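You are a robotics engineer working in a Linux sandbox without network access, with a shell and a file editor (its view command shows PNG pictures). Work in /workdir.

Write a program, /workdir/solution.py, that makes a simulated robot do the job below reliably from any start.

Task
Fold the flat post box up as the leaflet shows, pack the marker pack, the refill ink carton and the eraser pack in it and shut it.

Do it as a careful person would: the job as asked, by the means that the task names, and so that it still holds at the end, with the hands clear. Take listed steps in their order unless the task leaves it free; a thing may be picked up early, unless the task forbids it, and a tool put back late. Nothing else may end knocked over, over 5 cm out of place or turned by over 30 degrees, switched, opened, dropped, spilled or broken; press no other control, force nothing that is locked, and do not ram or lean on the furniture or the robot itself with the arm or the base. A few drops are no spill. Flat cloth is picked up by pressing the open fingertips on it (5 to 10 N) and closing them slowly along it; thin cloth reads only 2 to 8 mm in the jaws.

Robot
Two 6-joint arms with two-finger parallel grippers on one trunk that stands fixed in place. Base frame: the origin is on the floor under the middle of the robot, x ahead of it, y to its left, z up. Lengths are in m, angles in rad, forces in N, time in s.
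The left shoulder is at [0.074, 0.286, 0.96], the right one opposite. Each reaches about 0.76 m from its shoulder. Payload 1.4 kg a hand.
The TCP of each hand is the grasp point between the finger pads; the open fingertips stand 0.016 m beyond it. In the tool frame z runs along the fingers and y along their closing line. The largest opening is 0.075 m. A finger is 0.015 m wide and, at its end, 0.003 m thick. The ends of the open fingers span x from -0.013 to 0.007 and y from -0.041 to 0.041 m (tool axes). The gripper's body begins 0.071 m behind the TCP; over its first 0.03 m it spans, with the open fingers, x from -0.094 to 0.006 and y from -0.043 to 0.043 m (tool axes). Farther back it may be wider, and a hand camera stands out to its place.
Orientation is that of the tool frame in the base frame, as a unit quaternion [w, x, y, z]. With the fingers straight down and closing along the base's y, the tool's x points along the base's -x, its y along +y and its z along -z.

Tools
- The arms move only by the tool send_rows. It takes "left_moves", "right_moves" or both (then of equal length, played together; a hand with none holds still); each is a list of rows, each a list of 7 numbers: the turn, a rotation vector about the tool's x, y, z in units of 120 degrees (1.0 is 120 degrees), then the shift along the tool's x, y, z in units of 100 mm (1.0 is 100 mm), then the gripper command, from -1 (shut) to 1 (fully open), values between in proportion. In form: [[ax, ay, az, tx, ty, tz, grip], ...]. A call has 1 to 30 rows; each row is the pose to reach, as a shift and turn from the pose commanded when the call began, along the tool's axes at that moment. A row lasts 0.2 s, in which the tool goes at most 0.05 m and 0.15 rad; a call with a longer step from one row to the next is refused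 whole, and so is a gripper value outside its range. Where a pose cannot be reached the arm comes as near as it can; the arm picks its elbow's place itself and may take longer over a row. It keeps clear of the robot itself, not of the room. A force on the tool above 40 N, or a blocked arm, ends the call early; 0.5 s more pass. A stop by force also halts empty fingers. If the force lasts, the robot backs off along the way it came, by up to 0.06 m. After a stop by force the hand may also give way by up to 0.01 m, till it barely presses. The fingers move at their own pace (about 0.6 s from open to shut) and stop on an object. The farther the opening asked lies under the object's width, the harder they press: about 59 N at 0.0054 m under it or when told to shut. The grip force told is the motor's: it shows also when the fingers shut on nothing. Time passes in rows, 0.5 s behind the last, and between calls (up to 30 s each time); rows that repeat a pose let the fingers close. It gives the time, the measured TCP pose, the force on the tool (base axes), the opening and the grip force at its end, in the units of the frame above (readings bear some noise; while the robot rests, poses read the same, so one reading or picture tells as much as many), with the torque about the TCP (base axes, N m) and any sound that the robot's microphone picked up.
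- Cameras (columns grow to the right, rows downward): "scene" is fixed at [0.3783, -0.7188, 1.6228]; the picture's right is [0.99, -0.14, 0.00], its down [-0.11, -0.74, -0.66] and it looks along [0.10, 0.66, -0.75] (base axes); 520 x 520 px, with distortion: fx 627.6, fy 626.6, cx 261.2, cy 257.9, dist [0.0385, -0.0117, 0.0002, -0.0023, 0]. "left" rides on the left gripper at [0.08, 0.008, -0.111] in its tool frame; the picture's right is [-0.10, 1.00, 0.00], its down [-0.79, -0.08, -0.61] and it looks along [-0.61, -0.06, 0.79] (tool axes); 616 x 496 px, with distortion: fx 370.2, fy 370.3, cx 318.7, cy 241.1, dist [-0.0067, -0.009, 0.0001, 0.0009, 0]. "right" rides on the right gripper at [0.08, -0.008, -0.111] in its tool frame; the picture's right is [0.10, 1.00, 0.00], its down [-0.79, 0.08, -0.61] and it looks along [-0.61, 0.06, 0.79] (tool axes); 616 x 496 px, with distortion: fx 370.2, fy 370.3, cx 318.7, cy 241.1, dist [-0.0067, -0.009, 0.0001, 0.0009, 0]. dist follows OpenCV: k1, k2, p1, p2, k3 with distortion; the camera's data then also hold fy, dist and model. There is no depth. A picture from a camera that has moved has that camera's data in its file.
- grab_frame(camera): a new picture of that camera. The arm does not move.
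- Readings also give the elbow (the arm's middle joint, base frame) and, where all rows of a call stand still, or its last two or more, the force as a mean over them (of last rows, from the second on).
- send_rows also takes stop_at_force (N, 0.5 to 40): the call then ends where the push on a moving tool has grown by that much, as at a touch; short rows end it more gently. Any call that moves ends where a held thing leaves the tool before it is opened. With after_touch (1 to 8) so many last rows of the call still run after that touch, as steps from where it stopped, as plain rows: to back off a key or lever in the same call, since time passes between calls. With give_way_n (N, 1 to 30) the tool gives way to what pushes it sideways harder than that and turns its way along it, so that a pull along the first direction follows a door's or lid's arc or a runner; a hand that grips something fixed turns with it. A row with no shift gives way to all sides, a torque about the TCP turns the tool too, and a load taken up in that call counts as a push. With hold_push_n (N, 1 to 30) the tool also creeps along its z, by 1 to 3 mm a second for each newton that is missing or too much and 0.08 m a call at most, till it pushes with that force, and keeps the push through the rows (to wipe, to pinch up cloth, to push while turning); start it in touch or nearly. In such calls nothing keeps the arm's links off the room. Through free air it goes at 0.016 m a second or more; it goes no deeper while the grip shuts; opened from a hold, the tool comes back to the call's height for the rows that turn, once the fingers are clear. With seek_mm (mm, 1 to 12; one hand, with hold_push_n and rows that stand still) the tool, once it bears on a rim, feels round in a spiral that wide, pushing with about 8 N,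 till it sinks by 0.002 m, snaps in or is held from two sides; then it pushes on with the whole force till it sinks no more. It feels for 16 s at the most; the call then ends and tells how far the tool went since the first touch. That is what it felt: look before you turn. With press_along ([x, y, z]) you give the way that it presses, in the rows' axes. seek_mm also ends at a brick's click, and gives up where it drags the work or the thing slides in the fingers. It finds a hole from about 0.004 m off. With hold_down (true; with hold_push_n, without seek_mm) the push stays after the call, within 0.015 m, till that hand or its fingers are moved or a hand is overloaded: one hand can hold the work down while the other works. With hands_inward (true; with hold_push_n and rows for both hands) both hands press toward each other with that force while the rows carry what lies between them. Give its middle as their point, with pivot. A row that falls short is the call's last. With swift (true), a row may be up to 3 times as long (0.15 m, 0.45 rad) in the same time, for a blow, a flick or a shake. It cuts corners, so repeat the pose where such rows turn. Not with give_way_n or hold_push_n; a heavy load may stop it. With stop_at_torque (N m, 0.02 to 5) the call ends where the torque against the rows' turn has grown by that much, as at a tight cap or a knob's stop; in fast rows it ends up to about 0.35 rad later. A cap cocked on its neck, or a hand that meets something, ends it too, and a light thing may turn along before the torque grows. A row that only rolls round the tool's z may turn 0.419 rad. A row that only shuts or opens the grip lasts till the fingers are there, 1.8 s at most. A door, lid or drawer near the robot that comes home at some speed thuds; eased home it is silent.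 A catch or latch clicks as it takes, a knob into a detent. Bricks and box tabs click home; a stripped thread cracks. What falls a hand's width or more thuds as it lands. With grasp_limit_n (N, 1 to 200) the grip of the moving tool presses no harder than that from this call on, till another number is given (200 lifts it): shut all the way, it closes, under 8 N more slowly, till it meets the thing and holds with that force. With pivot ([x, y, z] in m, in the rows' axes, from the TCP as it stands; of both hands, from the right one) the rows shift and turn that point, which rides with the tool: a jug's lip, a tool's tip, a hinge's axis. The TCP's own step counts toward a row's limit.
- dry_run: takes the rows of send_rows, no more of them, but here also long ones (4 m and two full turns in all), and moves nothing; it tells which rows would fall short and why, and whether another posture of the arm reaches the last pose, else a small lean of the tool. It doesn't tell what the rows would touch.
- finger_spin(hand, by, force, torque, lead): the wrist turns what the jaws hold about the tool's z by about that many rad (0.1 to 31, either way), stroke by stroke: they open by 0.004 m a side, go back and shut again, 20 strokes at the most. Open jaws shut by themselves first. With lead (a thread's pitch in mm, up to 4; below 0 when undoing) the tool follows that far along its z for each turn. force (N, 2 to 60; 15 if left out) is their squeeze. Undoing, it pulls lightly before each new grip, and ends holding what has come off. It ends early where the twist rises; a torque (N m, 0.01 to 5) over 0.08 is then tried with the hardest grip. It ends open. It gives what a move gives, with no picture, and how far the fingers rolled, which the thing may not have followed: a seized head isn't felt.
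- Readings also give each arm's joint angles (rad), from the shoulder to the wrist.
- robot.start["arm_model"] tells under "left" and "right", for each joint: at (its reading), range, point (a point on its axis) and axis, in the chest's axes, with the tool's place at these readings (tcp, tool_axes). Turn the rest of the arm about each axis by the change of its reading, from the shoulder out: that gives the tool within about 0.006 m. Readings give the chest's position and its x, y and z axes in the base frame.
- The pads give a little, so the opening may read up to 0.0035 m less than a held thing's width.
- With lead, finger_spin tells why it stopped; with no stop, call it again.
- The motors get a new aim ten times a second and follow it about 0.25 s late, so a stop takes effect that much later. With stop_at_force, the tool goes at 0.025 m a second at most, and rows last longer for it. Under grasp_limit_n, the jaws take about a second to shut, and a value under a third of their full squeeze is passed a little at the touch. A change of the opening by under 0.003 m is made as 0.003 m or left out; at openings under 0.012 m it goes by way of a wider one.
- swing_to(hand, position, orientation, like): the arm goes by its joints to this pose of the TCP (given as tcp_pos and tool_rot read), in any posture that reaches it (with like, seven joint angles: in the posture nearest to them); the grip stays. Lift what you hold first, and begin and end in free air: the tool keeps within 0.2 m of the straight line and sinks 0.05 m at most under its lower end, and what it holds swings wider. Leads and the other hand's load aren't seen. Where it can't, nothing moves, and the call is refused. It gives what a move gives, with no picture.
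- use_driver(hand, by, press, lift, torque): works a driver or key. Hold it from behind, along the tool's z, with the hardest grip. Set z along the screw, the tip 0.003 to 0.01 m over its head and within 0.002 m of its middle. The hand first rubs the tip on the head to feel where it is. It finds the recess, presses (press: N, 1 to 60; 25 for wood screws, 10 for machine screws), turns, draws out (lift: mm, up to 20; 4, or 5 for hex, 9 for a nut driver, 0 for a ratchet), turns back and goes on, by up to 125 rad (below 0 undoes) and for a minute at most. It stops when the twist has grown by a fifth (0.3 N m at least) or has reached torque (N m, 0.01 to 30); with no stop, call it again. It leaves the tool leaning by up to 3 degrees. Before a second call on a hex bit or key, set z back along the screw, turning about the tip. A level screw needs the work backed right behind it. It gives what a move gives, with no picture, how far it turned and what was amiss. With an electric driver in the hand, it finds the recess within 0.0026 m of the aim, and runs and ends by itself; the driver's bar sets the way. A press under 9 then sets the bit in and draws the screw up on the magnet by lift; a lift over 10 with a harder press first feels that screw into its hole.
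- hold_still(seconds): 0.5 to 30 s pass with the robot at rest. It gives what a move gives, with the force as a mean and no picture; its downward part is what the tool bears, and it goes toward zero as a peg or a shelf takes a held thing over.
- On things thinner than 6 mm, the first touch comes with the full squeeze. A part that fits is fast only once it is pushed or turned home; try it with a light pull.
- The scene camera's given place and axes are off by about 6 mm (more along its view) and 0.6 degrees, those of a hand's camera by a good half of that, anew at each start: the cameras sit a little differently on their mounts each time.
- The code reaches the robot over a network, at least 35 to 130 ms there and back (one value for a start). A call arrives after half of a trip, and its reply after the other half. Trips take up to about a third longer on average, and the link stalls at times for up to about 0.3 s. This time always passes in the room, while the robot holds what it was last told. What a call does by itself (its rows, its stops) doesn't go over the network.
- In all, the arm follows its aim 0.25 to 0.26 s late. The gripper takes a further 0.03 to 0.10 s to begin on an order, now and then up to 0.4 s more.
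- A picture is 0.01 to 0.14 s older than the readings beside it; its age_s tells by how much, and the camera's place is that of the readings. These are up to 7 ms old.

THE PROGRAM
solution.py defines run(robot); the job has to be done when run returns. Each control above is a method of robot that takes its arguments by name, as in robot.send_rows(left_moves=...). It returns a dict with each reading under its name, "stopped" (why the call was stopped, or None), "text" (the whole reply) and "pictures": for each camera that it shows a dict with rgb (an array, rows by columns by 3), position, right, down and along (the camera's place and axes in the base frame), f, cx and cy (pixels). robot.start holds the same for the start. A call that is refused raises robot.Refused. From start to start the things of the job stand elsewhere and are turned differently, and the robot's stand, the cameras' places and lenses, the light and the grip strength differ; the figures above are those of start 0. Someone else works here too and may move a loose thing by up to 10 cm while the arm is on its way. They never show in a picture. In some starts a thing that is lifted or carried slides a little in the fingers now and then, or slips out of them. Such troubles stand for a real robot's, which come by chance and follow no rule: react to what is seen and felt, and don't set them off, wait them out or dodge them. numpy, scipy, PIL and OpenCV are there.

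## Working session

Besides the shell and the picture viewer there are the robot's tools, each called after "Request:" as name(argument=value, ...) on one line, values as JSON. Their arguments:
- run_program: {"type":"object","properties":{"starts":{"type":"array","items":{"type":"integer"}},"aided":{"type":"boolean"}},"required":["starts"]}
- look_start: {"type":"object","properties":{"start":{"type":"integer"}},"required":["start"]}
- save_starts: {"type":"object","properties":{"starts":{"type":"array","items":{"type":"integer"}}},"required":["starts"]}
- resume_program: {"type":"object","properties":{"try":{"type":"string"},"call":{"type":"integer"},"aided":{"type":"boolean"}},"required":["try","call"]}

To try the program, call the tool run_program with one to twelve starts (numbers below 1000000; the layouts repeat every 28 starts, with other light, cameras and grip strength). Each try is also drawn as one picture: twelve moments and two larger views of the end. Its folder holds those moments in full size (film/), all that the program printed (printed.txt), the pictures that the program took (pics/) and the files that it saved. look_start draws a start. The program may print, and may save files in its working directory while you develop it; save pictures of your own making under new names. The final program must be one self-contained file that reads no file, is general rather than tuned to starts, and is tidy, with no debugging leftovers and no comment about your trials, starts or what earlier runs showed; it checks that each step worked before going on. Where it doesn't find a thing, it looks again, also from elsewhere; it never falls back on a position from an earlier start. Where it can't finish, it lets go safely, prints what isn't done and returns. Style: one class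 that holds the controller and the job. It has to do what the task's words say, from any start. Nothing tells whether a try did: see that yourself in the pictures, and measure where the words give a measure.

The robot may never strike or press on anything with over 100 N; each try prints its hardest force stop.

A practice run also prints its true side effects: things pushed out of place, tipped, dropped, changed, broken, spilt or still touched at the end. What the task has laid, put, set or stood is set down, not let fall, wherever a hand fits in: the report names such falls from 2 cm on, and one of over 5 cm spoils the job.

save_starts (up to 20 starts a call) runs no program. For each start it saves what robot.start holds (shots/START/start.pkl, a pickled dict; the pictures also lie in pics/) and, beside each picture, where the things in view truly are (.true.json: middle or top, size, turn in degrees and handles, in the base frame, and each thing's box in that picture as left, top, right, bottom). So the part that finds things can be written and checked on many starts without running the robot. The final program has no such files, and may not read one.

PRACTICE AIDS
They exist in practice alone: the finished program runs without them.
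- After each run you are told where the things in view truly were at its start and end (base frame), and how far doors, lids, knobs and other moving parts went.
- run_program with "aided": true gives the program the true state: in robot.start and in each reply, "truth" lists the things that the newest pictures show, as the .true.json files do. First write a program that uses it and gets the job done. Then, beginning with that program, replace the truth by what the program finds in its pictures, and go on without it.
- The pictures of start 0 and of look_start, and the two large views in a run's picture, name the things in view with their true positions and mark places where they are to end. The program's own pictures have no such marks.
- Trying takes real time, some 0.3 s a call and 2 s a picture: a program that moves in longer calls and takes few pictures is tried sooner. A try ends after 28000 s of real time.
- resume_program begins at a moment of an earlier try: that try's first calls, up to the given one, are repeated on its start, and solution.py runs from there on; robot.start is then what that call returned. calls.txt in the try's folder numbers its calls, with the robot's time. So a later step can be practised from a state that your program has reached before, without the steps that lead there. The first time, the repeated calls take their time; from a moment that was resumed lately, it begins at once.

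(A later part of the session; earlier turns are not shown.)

Request:
run_program(starts=[1,2,4,7], aided=true)

```text
start 1: the program ran to its end; ended at 1210 s after 641 calls; force stops 1, the hardest at 71 N; side effects: none; picture: runs/077_start1/film.png
truly, at the start (base frame, m): flat post box middle [0.452, 0.174, 0.741], turned -29.0 degrees; marker pack middle [0.534, -0.295, 0.758], turned 175.0 degrees; flat post box inside top [0.453, 0.175, 0.743], turned -29.0 degrees; refill ink carton middle [0.565, -0.213, 0.76], turned 168.0 degrees; eraser pack middle [0.545, -0.13, 0.757], turned 180.0 degrees; flat post box left front ear middle [0.309, 0.153, 0.741], turned to -0.0 degrees (shut 90.0, open 0.0); flat post box wall top middle [0.397, 0.075, 0.741], turned to -0.0 degrees (shut 90.0, open 0.0); flat post box inner wall middle [0.384, 0.051, 0.741], turned to -0.0 degrees (shut 90.0, open 0.0); flat post box front wall middle [0.41, 0.099, 0.741], turned to -0.0 degrees (shut 90.0, open 0.0); flat post box left side middle [0.351, 0.23, 0.741], turned to 0.0 degrees (shut 90.0, open 0.0); flat post box right front ear middle [0.511, 0.041, 0.741], turned to -0.0 degrees (shut 90.0, open 0.0); flat post box left back ear middle [0.392, 0.304, 0.741], turned to 0.0 degrees (shut 90.0, open 0.0); flat post box back wall middle [0.494, 0.249, 0.741], turned to -0.0 degrees (shut 90.0, open 0.0); flat post box right side middle [0.553, 0.118, 0.741], turned to 0.0 degrees (shut 90.0, open 0.0); flat post box right back ear middle [0.594, 0.192, 0.741], turned to 0.0 degrees (shut 90.0, open 0.0); flat post box left lid wing middle [0.442, 0.372, 0.741], turned to 0.0 degrees (shut 90.0, open 0.0)
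truly, at the end (base frame, m): flat post box middle [0.419, 0.122, 0.742], turned 152.0 degrees; marker pack middle [0.534, -0.295, 0.758], turned 175.0 degrees; flat post box inside top [0.418, 0.121, 0.743], turned 152.0 degrees; refill ink carton middle [0.565, -0.213, 0.76], turned 168.0 degrees; eraser pack middle [0.545, -0.13, 0.757], turned 180.0 degrees; flat post box right front ear middle [0.391, 0.203, 0.765], turned to 89.6 degrees (shut 90.0, open 0.0); flat post box right side middle [0.338, 0.164, 0.766], turned to 90.6 degrees (shut 90.0, open 0.0); flat post box wall top middle [0.446, 0.174, 0.79], turned to 86.5 degrees (shut 90.0, open 0.0); flat post box front wall middle [0.448, 0.177, 0.766], turned to 89.4 degrees (shut 90.0, open 0.0); flat post box inner wall middle [0.445, 0.171, 0.766], turned to 92.6 degrees (shut 90.0, open 0.0)
truly, parts that move: flat post box left front ear turns from 90 (shut) to 0 (open) degrees: -0 at the start, -9.1 to 156.5 on the way, 89.6 at the end; flat post box wall top turns from 90 (shut) to 0 (open) degrees: -0 at the start, -0.1 to 92.5 on the way, 86.5 at the end; flat post box inner wall turns from 90 (shut) to 0 (open) degrees: -0 at the start, -0 to 111.1 on the way, 92.6 at the end; flat post box front wall turns from 90 (shut) to 0 (open) degrees: -0 at the start, -0.4 to 91.2 on the way, 89.4 at the end; flat post box left side turns from 90 (shut) to 0 (open) degrees: 0 at the start, 0 to 138.9 on the way, 89.1 at the end; flat post box right front ear turns from 90 (shut) to 0 (open) degrees: -0 at the start, -17.9 to 144.5 on the way, 89.6 at the end; flat post box left back ear turns from 90 (shut) to 0 (open) degrees: 0 at the start, -9.1 to 162.7 on the way, 84.8 at the end; flat post box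 back wall turns from 90 (shut) to 0 (open) degrees: -0 at the start, -2.8 to 2.1 on the way, -0 at the end

start 2: the program ran to its end; ended at 1101 s after 543 calls; force stops 1, the hardest at 42 N; side effects: none; picture: runs/077_start2/film.png
truly, at the start (base frame, m): flat post box middle [0.295, 0.134, 0.741], turned -70.0 degrees; marker pack middle [0.338, -0.248, 0.758], turned 128.0 degrees; flat post box inside top [0.297, 0.134, 0.743], turned -70.0 degrees; refill ink carton middle [0.418, -0.214, 0.76], turned 121.0 degrees; eraser pack middle [0.465, -0.143, 0.757], turned 133.0 degrees; goods work board middle [0.407, -0.198, 0.744], turned 126.0 degrees; flat post box back wall middle [0.376, 0.163, 0.741], turned to -0.0 degrees (shut 90.0, open 0.0); flat post box front wall middle [0.215, 0.105, 0.741], turned to -0.0 degrees (shut 90.0, open 0.0); flat post box right side middle [0.335, 0.025, 0.741], turned to 0.0 degrees (shut 90.0, open 0.0); flat post box wall top middle [0.189, 0.095, 0.741], turned to -0.0 degrees (shut 90.0, open 0.0); flat post box right back ear middle [0.415, 0.054, 0.741], turned to 0.0 degrees (shut 90.0, open 0.0); flat post box right front ear middle [0.253, -0.005, 0.741], turned to -0.0 degrees (shut 90.0, open 0.0); flat post box left side middle [0.256, 0.243, 0.741], turned to 0.0 degrees (shut 90.0, open 0.0); flat post box inner wall middle [0.164, 0.086, 0.741], turned to -0.0 degrees (shut 90.0, open 0.0); flat post box left back ear middle [0.336, 0.271, 0.741], turned to 0.0 degrees (shut 90.0, open 0.0); flat post box left front ear middle [0.174, 0.213, 0.741], turned to -0.0 degrees (shut 90.0, open 0.0)
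truly, at the end (base frame, m): flat post box middle [0.422, 0.062, 0.741], turned 19.0 degrees; goods work board middle [0.407, -0.198, 0.744], turned 126.0 degrees
truly, parts that move: flat post box back wall turns from 90 (shut) to 0 (open) degrees: -0 at the start, -3.8 to 90.6 on the way, 87.6 at the end; flat post box front wall turns from 90 (shut) to 0 (open) degrees: -0 at the start, -3 to 91.3 on the way, 89.4 at the end; flat post box right side turns from 90 (shut) to 0 (open) degrees: 0 at the start, 0 to 145 on the way, 89.8 at the end; flat post box wall top turns from 90 (shut) to 0 (open) degrees: -0 at the start, -0.1 to 97.4 on the way, 86 at the end; flat post box right back ear turns from 90 (shut) to 0 (open) degrees: 0 at the start, -23.7 to 155 on the way, 89.4 at the end; flat post box right front ear turns from 90 (shut) to 0 (open) degrees: -0 at the start, -23.8 to 161.2 on the way, 89.6 at the end; flat post box left side turns from 90 (shut) to 0 (open) degrees: 0 at the start, 0 to 159.5 on the way, 90 at the end; flat post box inner wall turns from 90 (shut) to 0 (open) degrees: -0 at the start, -0 to 109.3 on the way, 93.1 at the end

start 4: the program ran to its end; ended at 327 s after 214 calls; force stops 0; side effects: none; picture: runs/077_start4/film.png
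truly, at the start (base frame, m): flat post box middle [0.514, 0.118, 0.741], turned 5.0 degrees; marker pack middle [0.581, -0.189, 0.758], turned -55.0 degrees; flat post box inside top [0.514, 0.12, 0.743], turned 5.0 degrees; refill ink carton middle [0.499, -0.219, 0.76], turned -62.0 degrees; eraser pack middle [0.448, -0.288, 0.757], turned -50.0 degrees; flat post box left side middle [0.398, 0.108, 0.741], turned to 0.0 degrees (shut 90.0, open 0.0); goods work board middle [0.51, -0.236, 0.744], turned -57.0 degrees; flat post box left back ear middle [0.391, 0.193, 0.741], turned to 0.0 degrees (shut 90.0, open 0.0); flat post box left front ear middle [0.406, 0.021, 0.741], turned to -0.0 degrees (shut 90.0, open 0.0); flat post box left lid wing middle [0.395, 0.278, 0.741], turned to 0.0 degrees (shut 90.0, open 0.0); flat post box back wall middle [0.506, 0.204, 0.741], turned to -0.0 degrees (shut 90.0, open 0.0); flat post box inner wall middle [0.526, -0.021, 0.741], turned to -0.0 degrees (shut 90.0, open 0.0); flat post box front wall middle [0.521, 0.033, 0.741], turned to -0.0 degrees (shut 90.0, open 0.0); flat post box wall top middle [0.524, 0.006, 0.741], turned to -0.0 degrees (shut 90.0, open 0.0); flat post box lid middle [0.499, 0.284, 0.741], turned to -0.0 degrees (shut 90.0, open 0.0); flat post box lid flap middle [0.493, 0.36, 0.741], turned to 0.0 degrees (shut 90.0, open 0.0)
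truly, at the end (base frame, m): flat post box middle [0.47, 0.104, 0.742], turned 1.0 degrees; marker pack middle [0.581, -0.189, 0.758], turned -55.0 degrees; flat post box inside top [0.47, 0.105, 0.743], turned 1.0 degrees; refill ink carton middle [0.499, -0.219, 0.76], turned -62.0 degrees; eraser pack middle [0.448, -0.288, 0.757], turned -50.0 degrees; flat post box lid flap middle [0.465, 0.346, 0.741], turned to 0.0 degrees (shut 90.0, open 0.0); flat post box left lid wing middle [0.362, 0.27, 0.742], turned to 0.0 degrees (shut 90.0, open 0.0); flat post box lid middle [0.467, 0.27, 0.742], turned to -0.0 degrees (shut 90.0, open 0.0); flat post box left back ear middle [0.353, 0.186, 0.742], turned to 0.0 degrees (shut 90.0, open 0.0); goods work board middle [0.51, -0.236, 0.744], turned -57.0 degrees
truly, parts that move: flat post box left side turns from 90 (shut) to 0 (open) degrees: 0 at the start, 0 to 2.3 on the way, 0.3 at the end; flat post box left back ear turns from 90 (shut) to 0 (open) degrees: 0 at the start, 0 to 0 on the way, 0 at the end; flat post box left front ear turns from 90 (shut) to 0 (open) degrees: -0 at the start, -0 to -0 on the way, 0 at the end; flat post box left lid wing turns from 90 (shut) to 0 (open) degrees: 0 at the start, 0 to 0 on the way, 0 at the end; flat post box back wall turns from 90 (shut) to 0 (open) degrees: -0 at the start, -0 to -0 on the way, 0 at the end; flat post box inner wall turns from 90 (shut) to 0 (open) degrees: -0 at the start, -0 to -0 on the way, 0 at the end; flat post box front wall turns from 90 (shut) to 0 (open) degrees: -0 at the start, -0 to -0 on the way, 0 at the end; flat post box wall top turns from 90 (shut) to 0 (open) degrees: -0 at the start, -0 to -0 on the way, -0 at the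 end

start 7: the program ran to its end; ended at 1326 s after 614 calls; force stops 3, the hardest at 41 N; side effects: none; picture: runs/077_start7/film.png
truly, at the start (base frame, m): flat post box middle [0.388, 0.288, 0.741], turned -58.0 degrees; marker pack middle [0.516, -0.147, 0.758], turned -157.0 degrees; flat post box inside top [0.389, 0.289, 0.743], turned -58.0 degrees; refill ink carton middle [0.504, -0.06, 0.76], turned -164.0 degrees; eraser pack middle [0.448, 0.004, 0.757], turned -152.0 degrees; flat post box front wall middle [0.315, 0.243, 0.741], turned to -0.0 degrees (shut 90.0, open 0.0); flat post box wall top middle [0.292, 0.228, 0.741], turned to -0.0 degrees (shut 90.0, open 0.0); flat post box inner wall middle [0.269, 0.214, 0.741], turned to -0.0 degrees (shut 90.0, open 0.0); flat post box right front ear middle [0.375, 0.144, 0.741], turned to -0.0 degrees (shut 90.0, open 0.0); flat post box left front ear middle [0.252, 0.34, 0.741], turned to -0.0 degrees (shut 90.0, open 0.0); flat post box right side middle [0.449, 0.19, 0.741], turned to 0.0 degrees (shut 90.0, open 0.0); flat post box left side middle [0.327, 0.386, 0.741], turned to 0.0 degrees (shut 90.0, open 0.0); flat post box back wall middle [0.461, 0.333, 0.741], turned to -0.0 degrees (shut 90.0, open 0.0); flat post box right back ear middle [0.521, 0.235, 0.741], turned to 0.0 degrees (shut 90.0, open 0.0); flat post box left back ear middle [0.399, 0.431, 0.741], turned to 0.0 degrees (shut 90.0, open 0.0); flat post box lid middle [0.529, 0.376, 0.741], turned to -0.0 degrees (shut 90.0, open 0.0)
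truly, at the end (base frame, m): flat post box middle [0.424, 0.2, 0.741], turned 118.0 degrees; marker pack middle [0.517, -0.147, 0.758], turned -157.0 degrees; flat post box inside top [0.423, 0.199, 0.743], turned 118.0 degrees; refill ink carton middle [0.506, -0.061, 0.76], turned -164.0 degrees; eraser pack middle [0.449, 0.003, 0.757], turned -152.0 degrees; flat post box right side middle [0.379, 0.283, 0.765], turned to 82.7 degrees (shut 90.0, open 0.0); flat post box right back ear middle [0.338, 0.231, 0.769], turned to 83.1 degrees (shut 90.0, open 0.0); flat post box right front ear middle [0.448, 0.288, 0.769], turned to 80.8 degrees (shut 90.0, open 0.0); flat post box right lid wing middle [0.226, 0.212, 0.742], turned to 0.3 degrees (shut 90.0, open 0.0); flat post box inner wall middle [0.492, 0.236, 0.792], turned to 63.0 degrees (shut 90.0, open 0.0); flat post box front wall middle [0.494, 0.237, 0.757], turned to 41.1 degrees (shut 90.0, open 0.0); flat post box back wall middle [0.349, 0.159, 0.742], turned to 0.0 degrees (shut 90.0, open 0.0)
truly, parts that move: flat post box front wall turns from 90 (shut) to 0 (open) degrees: -0 at the start, -4.3 to 91.2 on the way, 41.1 at the end; flat post box wall top turns from 90 (shut) to 0 (open) degrees: -0 at the start, -0.1 to 97.8 on the way, 46.1 at the end; flat post box inner wall turns from 90 (shut) to 0 (open) degrees: -0 at the start, -0.5 to 113.3 on the way, 63 at the end; flat post box right front ear turns from 90 (shut) to 0 (open) degrees: -0 at the start, -16.9 to 161.6 on the way, 80.8 at the end; flat post box left front ear turns from 90 (shut) to 0 (open) degrees: -0 at the start, -63.7 to 155 on the way, 85 at the end; flat post box right side turns from 90 (shut) to 0 (open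) degrees: 0 at the start, 0 to 142.4 on the way, 82.7 at the end; flat post box left side turns from 90 (shut) to 0 (open) degrees: 0 at the start, 0 to 157.3 on the way, 87.4 at the end; flat post box back wall turns from 90 (shut) to 0 (open) degrees: -0 at the start, -3.5 to 3.9 on the way, 0 at the end
```

```bash
cd /workdir; python dev/lg.py '077:*' | sed -E 's/ \(the readings are from after the *//; s/the force on the tool passed its limit/F/' | cut -c1-420
```

```text
### 077_start1
left side l[0 -.2 -1] [-20 -33.5] [.6 .4 -.7] @19 |push l [5 55 31] w44/0N |prise l [-8 34 96] w44/0N |bend l [7 40 17] w35/0N |release
left side l[0 -.2 -1] @45 |push l [6 59 29] w44/0N |prise l [-6 35 94] w44/0N |bend l [10 41 16] w35/0N |release
left side l[0 -.2 -1] @72 |push l [3 57 29] w44/0N |prise l [-7 35 93] w43/0N # 92 the left forearm leant on something, up to 4 N |bend l [8 43 22] w34/0N |release
left side l[0 -.2 -1] @99 |push l [-8 116 10] w44/4N ls=2 |prise l [-4 42 93] w43/0N |bend l [8 47 18] w34/0N |release
left side l[0 -.2 -1] @126 |push l [-5 116 6] w44/4N |prise l [1 56 90] w43/0N ls=45 |bend l [12 55 16] w34/0N ls=38 |release <153 l 0.84 [-1 4 0] lfe=-15?(0)>
left side l[-.1 -.3 -1] @157 |enter # 179 left arm would meet the other arm |bend l [-4 53 23] w34/4N lfe=-9 ls=139 lbe=-9
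carry to [395 165 134] left 16 1
right side l[0 .2 -1] [-20 33.5] [.2 -.4 -.9] @203 |push l [12 -114 3] w45/5N lfe=-1 ls=77 lbe=-1 |prise l [4 -43 45] w44/0N rs=3 |bend l [1 -39 16] w35/0N |release
right side l[0 .2 -1] @234 |push l [12 -114 4] w45/5N |prise l [4 -104 43] w44/3N rs=42 |bend l [-2 -45 22] w33/3N rfe=-18 rs=143 rbe=-18 |release rfe=-4 rs=82 rbe=-4 <262 l 0.80 [-2 5 0] rbe=-15?(-4)>
carry to [376 123 86] left 16 0
left back ear l[0 0 -1] [-145 0] [.4 -.3 -.9] @280 |grip w2/55N ls=91 lbe=27 |swing lbe=163 |release ls=77 lbe=86
right back ear l[0 0 -1] @292 |grip w2/55N rs=90 rbe=25 |swing rbe=154 |release rs=82 rbe=84
right front ear l[0 0 -1] [150 60] [.6 -.2 -.8] @310 |grip w2/55N rfe=25 rs=89 |swing rfe=144 back=2 rs=85 tilt=2 |release rfe=80 back=0 rs=82 tilt=0
carry to [369 135 203] left 16 2
left front ear l[0 0 -1] [85 60] [-.4 .3 -.9] @340 |grip w2/54N lfe=26 ls=90 |swing lfe=156 |release lfe=84 ls=78
front l[.2 0 -1] [15 92] [-.6 0 -.8] <358 l 0.70 [-3 2 -0] ls=75(90)> @359 |push l [-137 -27 2] w45/3N ls=90 |prise l [-50 -16 85] w44/0N |release
front l[.2 0 -1] @371 |push l [-139 -29 1] w45/4N |prise l [-59 -19 82] w44/0N |release <380 l 0.64 [-6 8 2] front=9(-0) inner=-7?(0)>
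carry to [399 148 242] left 16 0 <389 l 0.69 [0 2 1] top=-6?(0)>
front l[.7 .4 -.6] [15 92] [-.6 0 -.8] @397 |grip w0/38N
front l[.2 0 -1] [15 92] [-.6 0 -.8] @412 |push l [-133 8 5] w45/6N |prise l [-90 23 88] w45/1N lfe=87 top=10 inner=9 front=49 |release lfe=84 top=0 inner=0 front=20 <421 l 0.65 [-5 5 1] front=27(20)>
front l[.6 .4 -.7] @424 |grip w2/55N top=12 inner=14 front=24 |bend l [-64 20 87] w2/55N lfe=89 top=6 inner=9 front=80 rfe=87 rs=78 |release lfe=87 top=11 inner=14 front=44 rfe=80 <442 l 0.59 [-7 3 2] inner=6?(14)>
carry to [399 82 232] left 16 1
inner l[0 .6 -.8] [15 92] [-.6 0 -.8] <456 r 0.78 [-2 0 -0] top=27?(11)> @461 |roll l [-46 -29 27] w29/2N lfe=90 top=92 inner=53 front=90 rfe=92 rs=90 |squeeze l [-56 -28 19] w8/53N top=70 inner=110 rfe=90 <482 r 0.86 [-4 1 0] top=79(70) inner=103(110)> |press r [-50 59 46] w3/2N l [-55 -28 20] w13/1N inner=108 tilt=3 # 487 (right hand): F at 71 N|seat r [-37 54 11] w2/0N l [-56 -33 19] w8/45N inner=110 tilt=0 |press
carry to [406 114 239] left 16 0 <512 l 0.67 [-4 1 0] lfe=90(84)> <516 l 0.69 [-5 2 1] top=52?(46)>
inner l[.4 .6 -.6] [28 -30] [-.6 -.2 -.8] <520 r 0.74 [-4 1 1] inner=57?(64)> @525 |roll l [-49 -18 41] w32/8N top=30 inner=96 ls=83 rs=83 |squeeze l [-52 -15 39] w18/42N top=36 inner=111 ls=85 rs=85 |squeeze l [-57 -20 9] w8/39N top=71 inner=109 ls=88 rs=88 # 541 heard: click, click |press r [-49 62 45] w4/2N l [-56 -21 9] w13/0N top=81 inner=98 tilt=2 |seat r [-46 59 39] w5/4N l [-56 -20 10] w8/55N top=88 inner=92 
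back r[-.2 0 -1] [-15 -92] [0 0 -1] @556 |push r w44/0N top=86 |prise r w44/0N |release r w44/0N
back r[-.2 0 -1] @568 |push r w44/0N |prise r w44/0N |release r w44/0N
back r[-.2 0 -1] @580 |push r w44/0N |prise r w44/0N |release r w44/0N
back r[-.2 0 -1] @592 |push r w44/0N |prise r w44/0N |release r w44/0N
back r[-.2 0 -1] @604 |push r w44/0N |prise r w44/0N |release r w44/0N
back r[-.2 0 -1] @616 |push r w44/0N |prise r w44/0N |release r w44/0N
back r[-.2 0 -1] @628 |push r w44/0N |prise r w44/0N |release r w44/0N
Stopped: failed with the back Not done: folding the lid's flap and wings, packing the goods, shutting the box.

### 077_start2 <7 s 0.79 [26 7 1] > <8 l 0.86 [17 -1 -2] >
right side r[0 .2 -1] [50 58.5] [-.3 -.4 -.9] <14 l 0.87 [15 -2 -1] > @19 |push r [23 -112 4] w45/5N |prise r [34 -76 54] w44/1N rs=84 |bend r [61 -49 20] w34/5N rs=143 rbe=-18 rfe=-18 |release rs=80 rbe=-4 rfe=-4 <49 r 0.80 [18 1 -1] rfe=-15?(-4)>
right side r[.1 .1 -1] <51 r 0.83 [16 0 -1] > @52 |enter |bend r [50 -50 19] w34/4N rs=145 rbe=-24 rfe=-24 |release rs=84 rbe=-8 rfe=-8 <76 r 0.86 [16 2 -1] rfe=-15?(-8)>
carry to [349 213 -34] left 16 0 <80 l 0.82 [15 -4 -1] > <84 l 0.85 [16 -4 -1] >
left side l[0 -.2 -1] [20 -33.5] [-.2 .4 -.9] <87 r 0.62 [15 -2 -1] > <91 l 0.84 [15 -4 -0] > @92 |push l [4 118 6] w45/4N |prise l [28 74 46] w44/1N ls=98 |bend l [24 47 16] w33/3N ls=160 lbe=-74 lfe=-74 |release ls=88 lbe=-35 lfe=-35 <121 l 0.71 [17 -5 -0] lfe=-15?(-35) lbe=-15?(-35)>
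carry to [374 166 98] left 16 0 <126 l 0.78 [15 -4 -0] > <131 l 0.84 [15 -3 -0] >
left back ear l[0 0 -1] [-145 60] [.5 0 -.9] <134 r 0.73 [15 -2 -0] > <138 l 0.68 [16 -4 -0] > @139 |grip w2/58N ls=91 lbe=27 |swing front=-2 lbe=163 |release front=-1 ls=88 lbe=86 <148 l 0.75 [15 -3 -0] >
right back ear l[0 0 -1] <150 l 0.81 [15 -3 -0] > @151 |grip w2/58N rs=90 rbe=25 |swing rbe=155 |release rs=84 rbe=84 <160 l 0.79 [15 -3 -0] >
left front ear r[-.2 -.1 -1] [150 -60] [0 0 -1] <165 l 0.77 [15 -3 -1] > <169 r 0.70 [15 -1 -0] > @170 |grip w2/58N back=-4 ls=91 lfe=27 lid=3 |swing back=2 front=-1 lfe=162 tilt=3 lid=0 |release back=0 ls=89 lfe=85 tilt=0 <179 r 0.66 [16 -2 -0] >
carry to [348 120 208] left 16 3 <183 l 0.78 [15 -5 -1] > <188 l 0.71 [15 -5 0] >
right front ear l[0 0 -1] [150 60] [.2 -.6 -.8] <191 r 0.59 [15 -5 -0] > <195 l 0.67 [15 -7 -0] > @196 |grip w2/58N back=-2 rs=92 rfe=26 |swing rfe=161 tilt=2 |release rs=85 rfe=85 tilt=0 lid=0
front l[.2 0 -1] [15 92] [-.3 0 -.9] @214 |push l [-148 -17 5] w44/3N |prise l [-90 -0 77] w44/1N front=55 top=11 inner=5 lfe=88 |release front=23 top=5 inner=1
front l[.5 .6 -.6] @226 |grip w2/58N top=17 inner=12 |bend l [-71 -5 88] w2/58N front=83 top=11 rfe=88 inner=2 lfe=89 |release front=43 top=7 rfe=85 <244 l 0.76 [15 -4 -1] >
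inner l[0 .6 -.8] @247 |roll l [-62 -10 38] w30/1N front=88 rs=90 top=97 rfe=90 inner=30 |squeeze l [-69 -7 20] w8/59N front=90 rs=88 top=71 inner=109 <269 r 0.87 [16 -3 -1] top=79(71) inner=103(109)> # 272 heard: click, click |press r [-61 69 46] w4/1N l [-69 -7 20] w14/1N top=84 inner=96 tilt=5 |seat r [-53 69 39] w5/3N l [-67 -7 18] w9/58N top=93 inner=88 tilt=0 # 277 (right hand): F at 42 N<279 l 0.78 [9 -2 0] to
carry to [509 249 223] left 16 0 <287 l 0.77 [16 -4 -1] >
back r[-.2 0 -1] [15 -92] [0 0 -1] <289 l 0.78 [16 -5 -1] > <294 r 0.72 [16 -6 -1] > @295 |push r w44/3N top=91 |prise r w44/0N back=39 rbe=86 lid=19 flap=4 |release r w44/0N back=9 rbe=84 lid=4 <304 r 0.81 [18 -7 -1] >
carry to [492 152 107] left 16 1 <309 l 0.82 [18 -6 -0] > <314 l 0.83 [15 -6 -1] >
back l[-.6 -.4 -.7] [15 92] [.6 0 -.8] <322 l 0.66 [15 -6 -2] > @323 |grip l w2/58N lid=7 flap=31 |raise l w2/57N back=61 lbe=89 tilt=2 lid=10 flap=4 |turn l w2/58N back=0 lbe=86 lid=0 flap=112 |release l w36/0N back=7 lid=4 flap=57 <333 l 0.69 [19 -5 0] flap=48(57)>
carry to [371 163 47] left 16 1 <339 l 0.75 [15 -8 -0] >
left wing l[.3 -.7 -.6] [-58 0] [0 .4 -.9] <346 r 0.69 [15 -3 -1] > <350 l 0.80 [15 -4 -1] > @351 |grip l w2/57N back=9 top=89 inner=92 lw=42 |pull l w2/58N lw=112 lid=5 |bend l w74/0N back=0 lw=85 lid=2 |stand l w73/0N lw=88 lid=0 |press l w18/2N lw=172 |release l w72/0N lw=95 lid=3
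carry to [521 93 166] left 16 0
right wing l[-.1 .7 -.7] [-58 55] [0 -.6 -.8] @387 |grip l w2/58N back=6 top=87 rw=42 |pull l w2/58N back=0 lid=7 rw=114 |bend l w73/0N lid=2 rw=84 |stand l w73/0N lid=0 |press l w18/1N rw=172 |release l w71/0N lid=3 rw=94 <403 l 0.70 [13 -7 -0] lid=13(3) rw=109(94)> 407 spot marker r [11 -8 -1]
marker pack r[0 -.6 -.8] @410 412 spot marker r [10 -7 -1] 415 reach [0.2 -1.1 5.6] [506 101 167] back=5 |lower r [6 5 7] w41/14N 423 REFIND <426 s 0.00 FAILED [12 -7 -2] > <428 l 0.80 [15 -7 -1] > 428 spot marker l [21 -8 -1] in [21 4 12] -2 0 431 spot refill r [10 -8 -0]
refill ink carton r[0 -.6 -.8] @434 436 spot refill r [11 -6 -0] 439 reach [0.1 0.7 6.4] [506 101 167] |lower r [-35 41 6] w25/10N 447 REFIND <450 s 0.00 FAILED [11 -6 -3] > <452 l 0.76 [14 -8 -1] lid=12(4)> 452 spot refill l [-13 -2 -79] in [-20 34 14] 1 0 452 spot marker l [17 -9 -4] in [25 2 12] -3 0 455 spot eraser r [10 -9 0]
carry to [371 67 132] left 16 0
eraser pack r[0 -.4 -.9] @466 468 spot eraser r [12 -7 -1] 471 reach [1.1 -1.2 5.5] [372 65 133] back=7 flap=58 <474 r 0.54 [12 -5 -0] back=2(8)> |lower r [-33 -47 10] w33/15N 479 REFIND <481 s 0.53 [21 -3 -1] > 483 spot marker l [13 -5 0] in [30 4 12] -1 0 483 spot eraser l [-21 7 -87] in [-19 -41 11] 1 0 483 spot refill l [12 -6 -2] in [-19 35 14] 0 0
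carry to [437 58 108] left 16 0
lid l[-.6 0 -.8] [-55.5 40] [.6 0 -.8] @497 |half l [37 -9 72] w0/45N r [-63 32 50] w8/0N back=91 rbe=90 lbe=90 lid=34 flap=56 |free l [28 -4 74] w0/44N r [-99 31 106] w8/0N lid=47 <519 r 0.72 [12 -4 -2] rbe=84(90)> |low l [27 -5 65] w0/45N r [-106 -11 69] w0/40N lid=60 |tuck l [28 -4 67] w0/44N r [-60 -12 63] w0/40N lid=55 flap=102 |in l [29 -3 67] w0/45N r [-59 -11 60] w0/40N lid=58 |in l [30 -4 57] w0/45N r [-58 -
The box is folded, packed and shut.

### 077_start4
carry to [440 87 95] left 16 3
left side l[0 -.2 -1] [10 -33.5] [.7 0 -.7] @28 |push l [27 63 26] w44/0N # 32 the left forearm leant on something, up to 4 N |prise l [21 16 116] w44/0N # 35 (right hand): the arm was blocked (hand on the other arm) |bend l [-8 -12 117] w38/0N
left side l[0 -.2 -1] [10 -33.5] [.7 0 -.7] @48 |push l [28 63 24] w44/0N |prise l [19 16 115] w44/0N |bend l [15 40 19] w35/0N |release
left side l[0 -.2 -1] @75 |push l [30 60 25] w44/0N |prise l [20 15 116] w44/0N |bend l [15 40 21] w33/0N |release
left side l[0 -.2 -1] @102 |push l [28 61 24] w44/0N |prise l [19 14 117] w44/0N |bend l [15 40 18] w35/0N |release
left side l[0 -.2 -1] @129 |push l [32 110 7] w45/4N ls=2 |prise l [16 30 104] w44/0N |bend l [10 44 16] w35/0N |release
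left side l[0 -.2 -1] @156 |push l [27 61 24] w44/0N |prise l [19 13 118] w44/0N |bend l [15 41 19] w35/0N |release
left side l[0 -.2 -1] @185 |push l [32 110 7] w44/4N |prise l [22 21 113] w44/0N |bend l [12 45 17] w35/0N |release
Stopped: failed with the left side and the right side Not done: folding the walls, folding the lid's flap and wings, packing the goods, shutting the box.

### 077_start7 <7 s 0.77 [27 17 -0] > <8 l 0.84 [18 14 -0] > <9 r 0.84 [16 11 -0] >
left side l[0 -.2 -1] [-20 -58.5] [.6 .4 -.7] @19 |push l [0 119 6] w45/4N # 23 ["left arm would meet the robot's body;"] |prise l [-4 121 11] w45/4N
left side l[0 -.2 -1] [-20 -58.5] [.6 .2 -.8] @35 |push l [-1 121 5] w45/5N |prise l [5 81 55] w44/1N ls=91 |bend l [15 48 17] w33/3N lfe=-64 ls=157 lbe=-64 |release lfe=-33 ls=87 lbe=-33 <62 l 0.77 [8 13 0] lfe=-15?(-33) lbe=-15?(-33)>
carry to [388 267 114] left 16 0
right side l[0 .2 -1] [10 33.5] [.2 -.4 -.9] @83 |push l [44 -122 0] w44/3N |prise l [37 -123 29] w45/4N rs=24 |bend l [30 -47 17] w36/0N rs=9 |release
right side l[0 .2 -1] [10 33.5] [.2 -.6 -.8] @116 |push l [44 -125 0] w45/2N |prise l [36 -113 39] w45/3N rs=46 # 133 (right hand): the arm was blocked (hand on something outside) |bend l [26 -67 31] w34/1N rs=124 rbe=-1 # 135 (right hand): the arm was blocked (hand on something outside)
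right side l[-.4 .1 -.9] [-20 33.5] [.2 -.4 -.9] <140 r 0.61 [8 8 -0] ls=87(81) lfe=-5(-30)> @145 |enter lfe=-30 rs=70 ls=81 |bend l [-0 -56 21] w35/2N rfe=-17 rs=142 rbe=-17 |release rfe=-3 rs=82 rbe=-3 <167 l 0.81 [7 10 1] rbe=-15?(-3)>
left back ear l[0 0 -1] [-145 0] [.2 -.6 -.8] @176 |grip l w2/57N ls=90 lbe=27 |swing front=-4 inner=2 back=1 lbe=163 |release front=0 inner=0 lbe=87
right back ear l[0 0 -1] @188 |grip l w2/58N rs=90 rbe=25 |swing rbe=156 |release rs=82 rbe=85
carry to [420 358 247] left 16 0
left front ear l[0 0 -1] [205 0] [-.5 0 -.9] @216 |grip w2/58N lfe=26 ls=90 |swing lfe=155 |release lfe=85
right front ear l[0 0 -1] @228 |grip w2/58N rfe=26 rs=90 back=-4 lid=2 |swing rfe=162 back=-1 |release rfe=86 rs=83 lid=0 tilt=0
carry to [371 263 210] left 16 0
front l[.2 0 -1] [15 92] [-.6 0 -.8] @255 |push l [-148 -33 0] w45/3N ls=90 |prise l [-100 -18 77] w44/1N front=42 top=22 inner=9 lfe=87 |release front=16 top=9 inner=1 lfe=85
carry to [373 219 224] left 16 1 <273 l 0.69 [5 6 0] top=3?(9)>
front l[.5 .6 -.6] [15 92] [-.6 0 -.8] @281 |grip w2/58N top=23 inner=13 |bend l [-72 -16 88] w2/58N front=83 top=12 inner=1 rfe=88 lfe=89 |release front=45 rfe=86 lfe=87
inner l[0 .6 -.8] @302 |roll l [-60 -22 34] w30/1N front=89 top=98 inner=33 rfe=90 lfe=91 rs=90 |squeeze l [-70 -21 18] w9/48N top=70 inner=110 rs=88 <320 r 0.85 [7 5 -0] top=79(70) inner=103(110)> |press r [-58 66 41] w4/1N l [-71 -21 18] w13/2N inner=108 tilt=5 # 326 (right hand): F at 41 N|seat r [-52 58 14] w3/0N l [-71 -22 19] w8/57N ls=88 back=4 tilt=0 lw=3 |press r [-79 61 105] w3/0N l [-70 -20 21] w13/0N top=
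carry to [404 221 207] left 16 0
inner l[.4 .6 -.6] [8 0] [-.6 .1 -.8] <364 l 0.54 [26 16 0] > @365 |roll l [-76 -20 50] w31/10N front=69 top=43 inner=78 back=0 lid=-0 |squeeze l [-108 -9 35] w0/44N front=20 top=61 inner=69 rfe=82 lfe=84 ls=88 376 REFIND <381 s 0.63 [9 9 -0] front=45?(37)>
inner l[.4 .6 -.6] [8 0] [-.6 .1 -.8] @392 |roll l [-61 -29 22] w30/0N front=88 inner=88 rfe=89 lfe=89 rs=87 |squeeze l [-68 -26 12] w8/55N front=90 top=69 inner=111 |press r [-59 65 43] w4/1N l [-67 -25 11] w14/2N inner=108 tilt=3 # 412 (right hand): F at 40 N|seat r [-54 50 21] w4/0N l [-68 -38 12] w8/58N tilt=0 |press r [-41 63 16] w4/0N l [-67 -39 12] w12/2N inner=106 |seat r [-37 53 1] w3/0N l [-68 -39 12] w8/58
carry to [395 187 202] left 16 0 <442 l 0.69 [5 8 -0] front=86(51)>
inner l[.4 .6 -.6] [8 0] [-.6 .1 -.8] <449 l 0.49 [23 14 2] > @450 |roll l [-77 -25 50] w31/6N front=66 top=48 inner=73 rfe=88 lfe=88 ls=90 tilt=0 |squeeze l [-106 -17 36] w0/40N front=23 top=61 inner=67 rfe=83 lfe=83 463 REFIND
inner l[.4 .6 -.6] [8 0] [-.6 .1 -.8] @478 |roll l [-61 -27 29] w30/1N front=88 inner=84 rfe=89 lfe=89 rs=87 ls=87 |squeeze l [-68 -26 13] w9/41N front=90 top=70 inner=110 rs=88 ls=88 |press r [-57 63 42] w4/2N l [-65 -26 13] w14/0N inner=108 |seat r [-35 54 1] w3/0N l [-67 -30 15] w9/58N inner=109 tilt=3 |press r [-41 48 4] w4/0N l [-66 -46 14] w12/4N inner=107 tilt=0 |seat r [-39 46 0] w4/0N l [-67 -46 14] w9/58N i
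inner l[.4 .6 -.6] [8 0] [-.6 .1 -.8] @526 |roll l [-59 -28 29] w30/1N top=62 inner=83 rfe=91 rs=87 |squeeze l [-67 -28 13] w9/58N top=68 inner=112 <541 r 0.85 [7 5 -0] top=79(67) inner=103(113)> |press r [-60 66 45] w4/2N l [-66 -27 14] w13/0N top=71 inner=107 tilt=2 # 547 (right hand): F at 40 N|seat r [-59 64 49] w4/0N l [-68 -27 15] w9/58N tilt=0 |press r [-84 57 116] w4/0N l [-67 -27 15] w13/0N top=70 |seat r [-
inner l[0 .6 -.8] [8 0] [-.6 .1 -.8] <578 l 0.00 FAILED [4 6 0] > 578 REFIND
inner l[0 .6 -.8] [8 0] [-.6 .1 -.8] <593 l 0.00 FAILED [4 7 -0] > @594 |roll l [-81 -18 47] w30/0N front=39 top=51 inner=66 rfe=82 lfe=85 rs=83 606 REFIND
Stopped: failed with the inner Not done: folding the walls, folding the lid's flap and wings, packing the goods, shutting the box.
```

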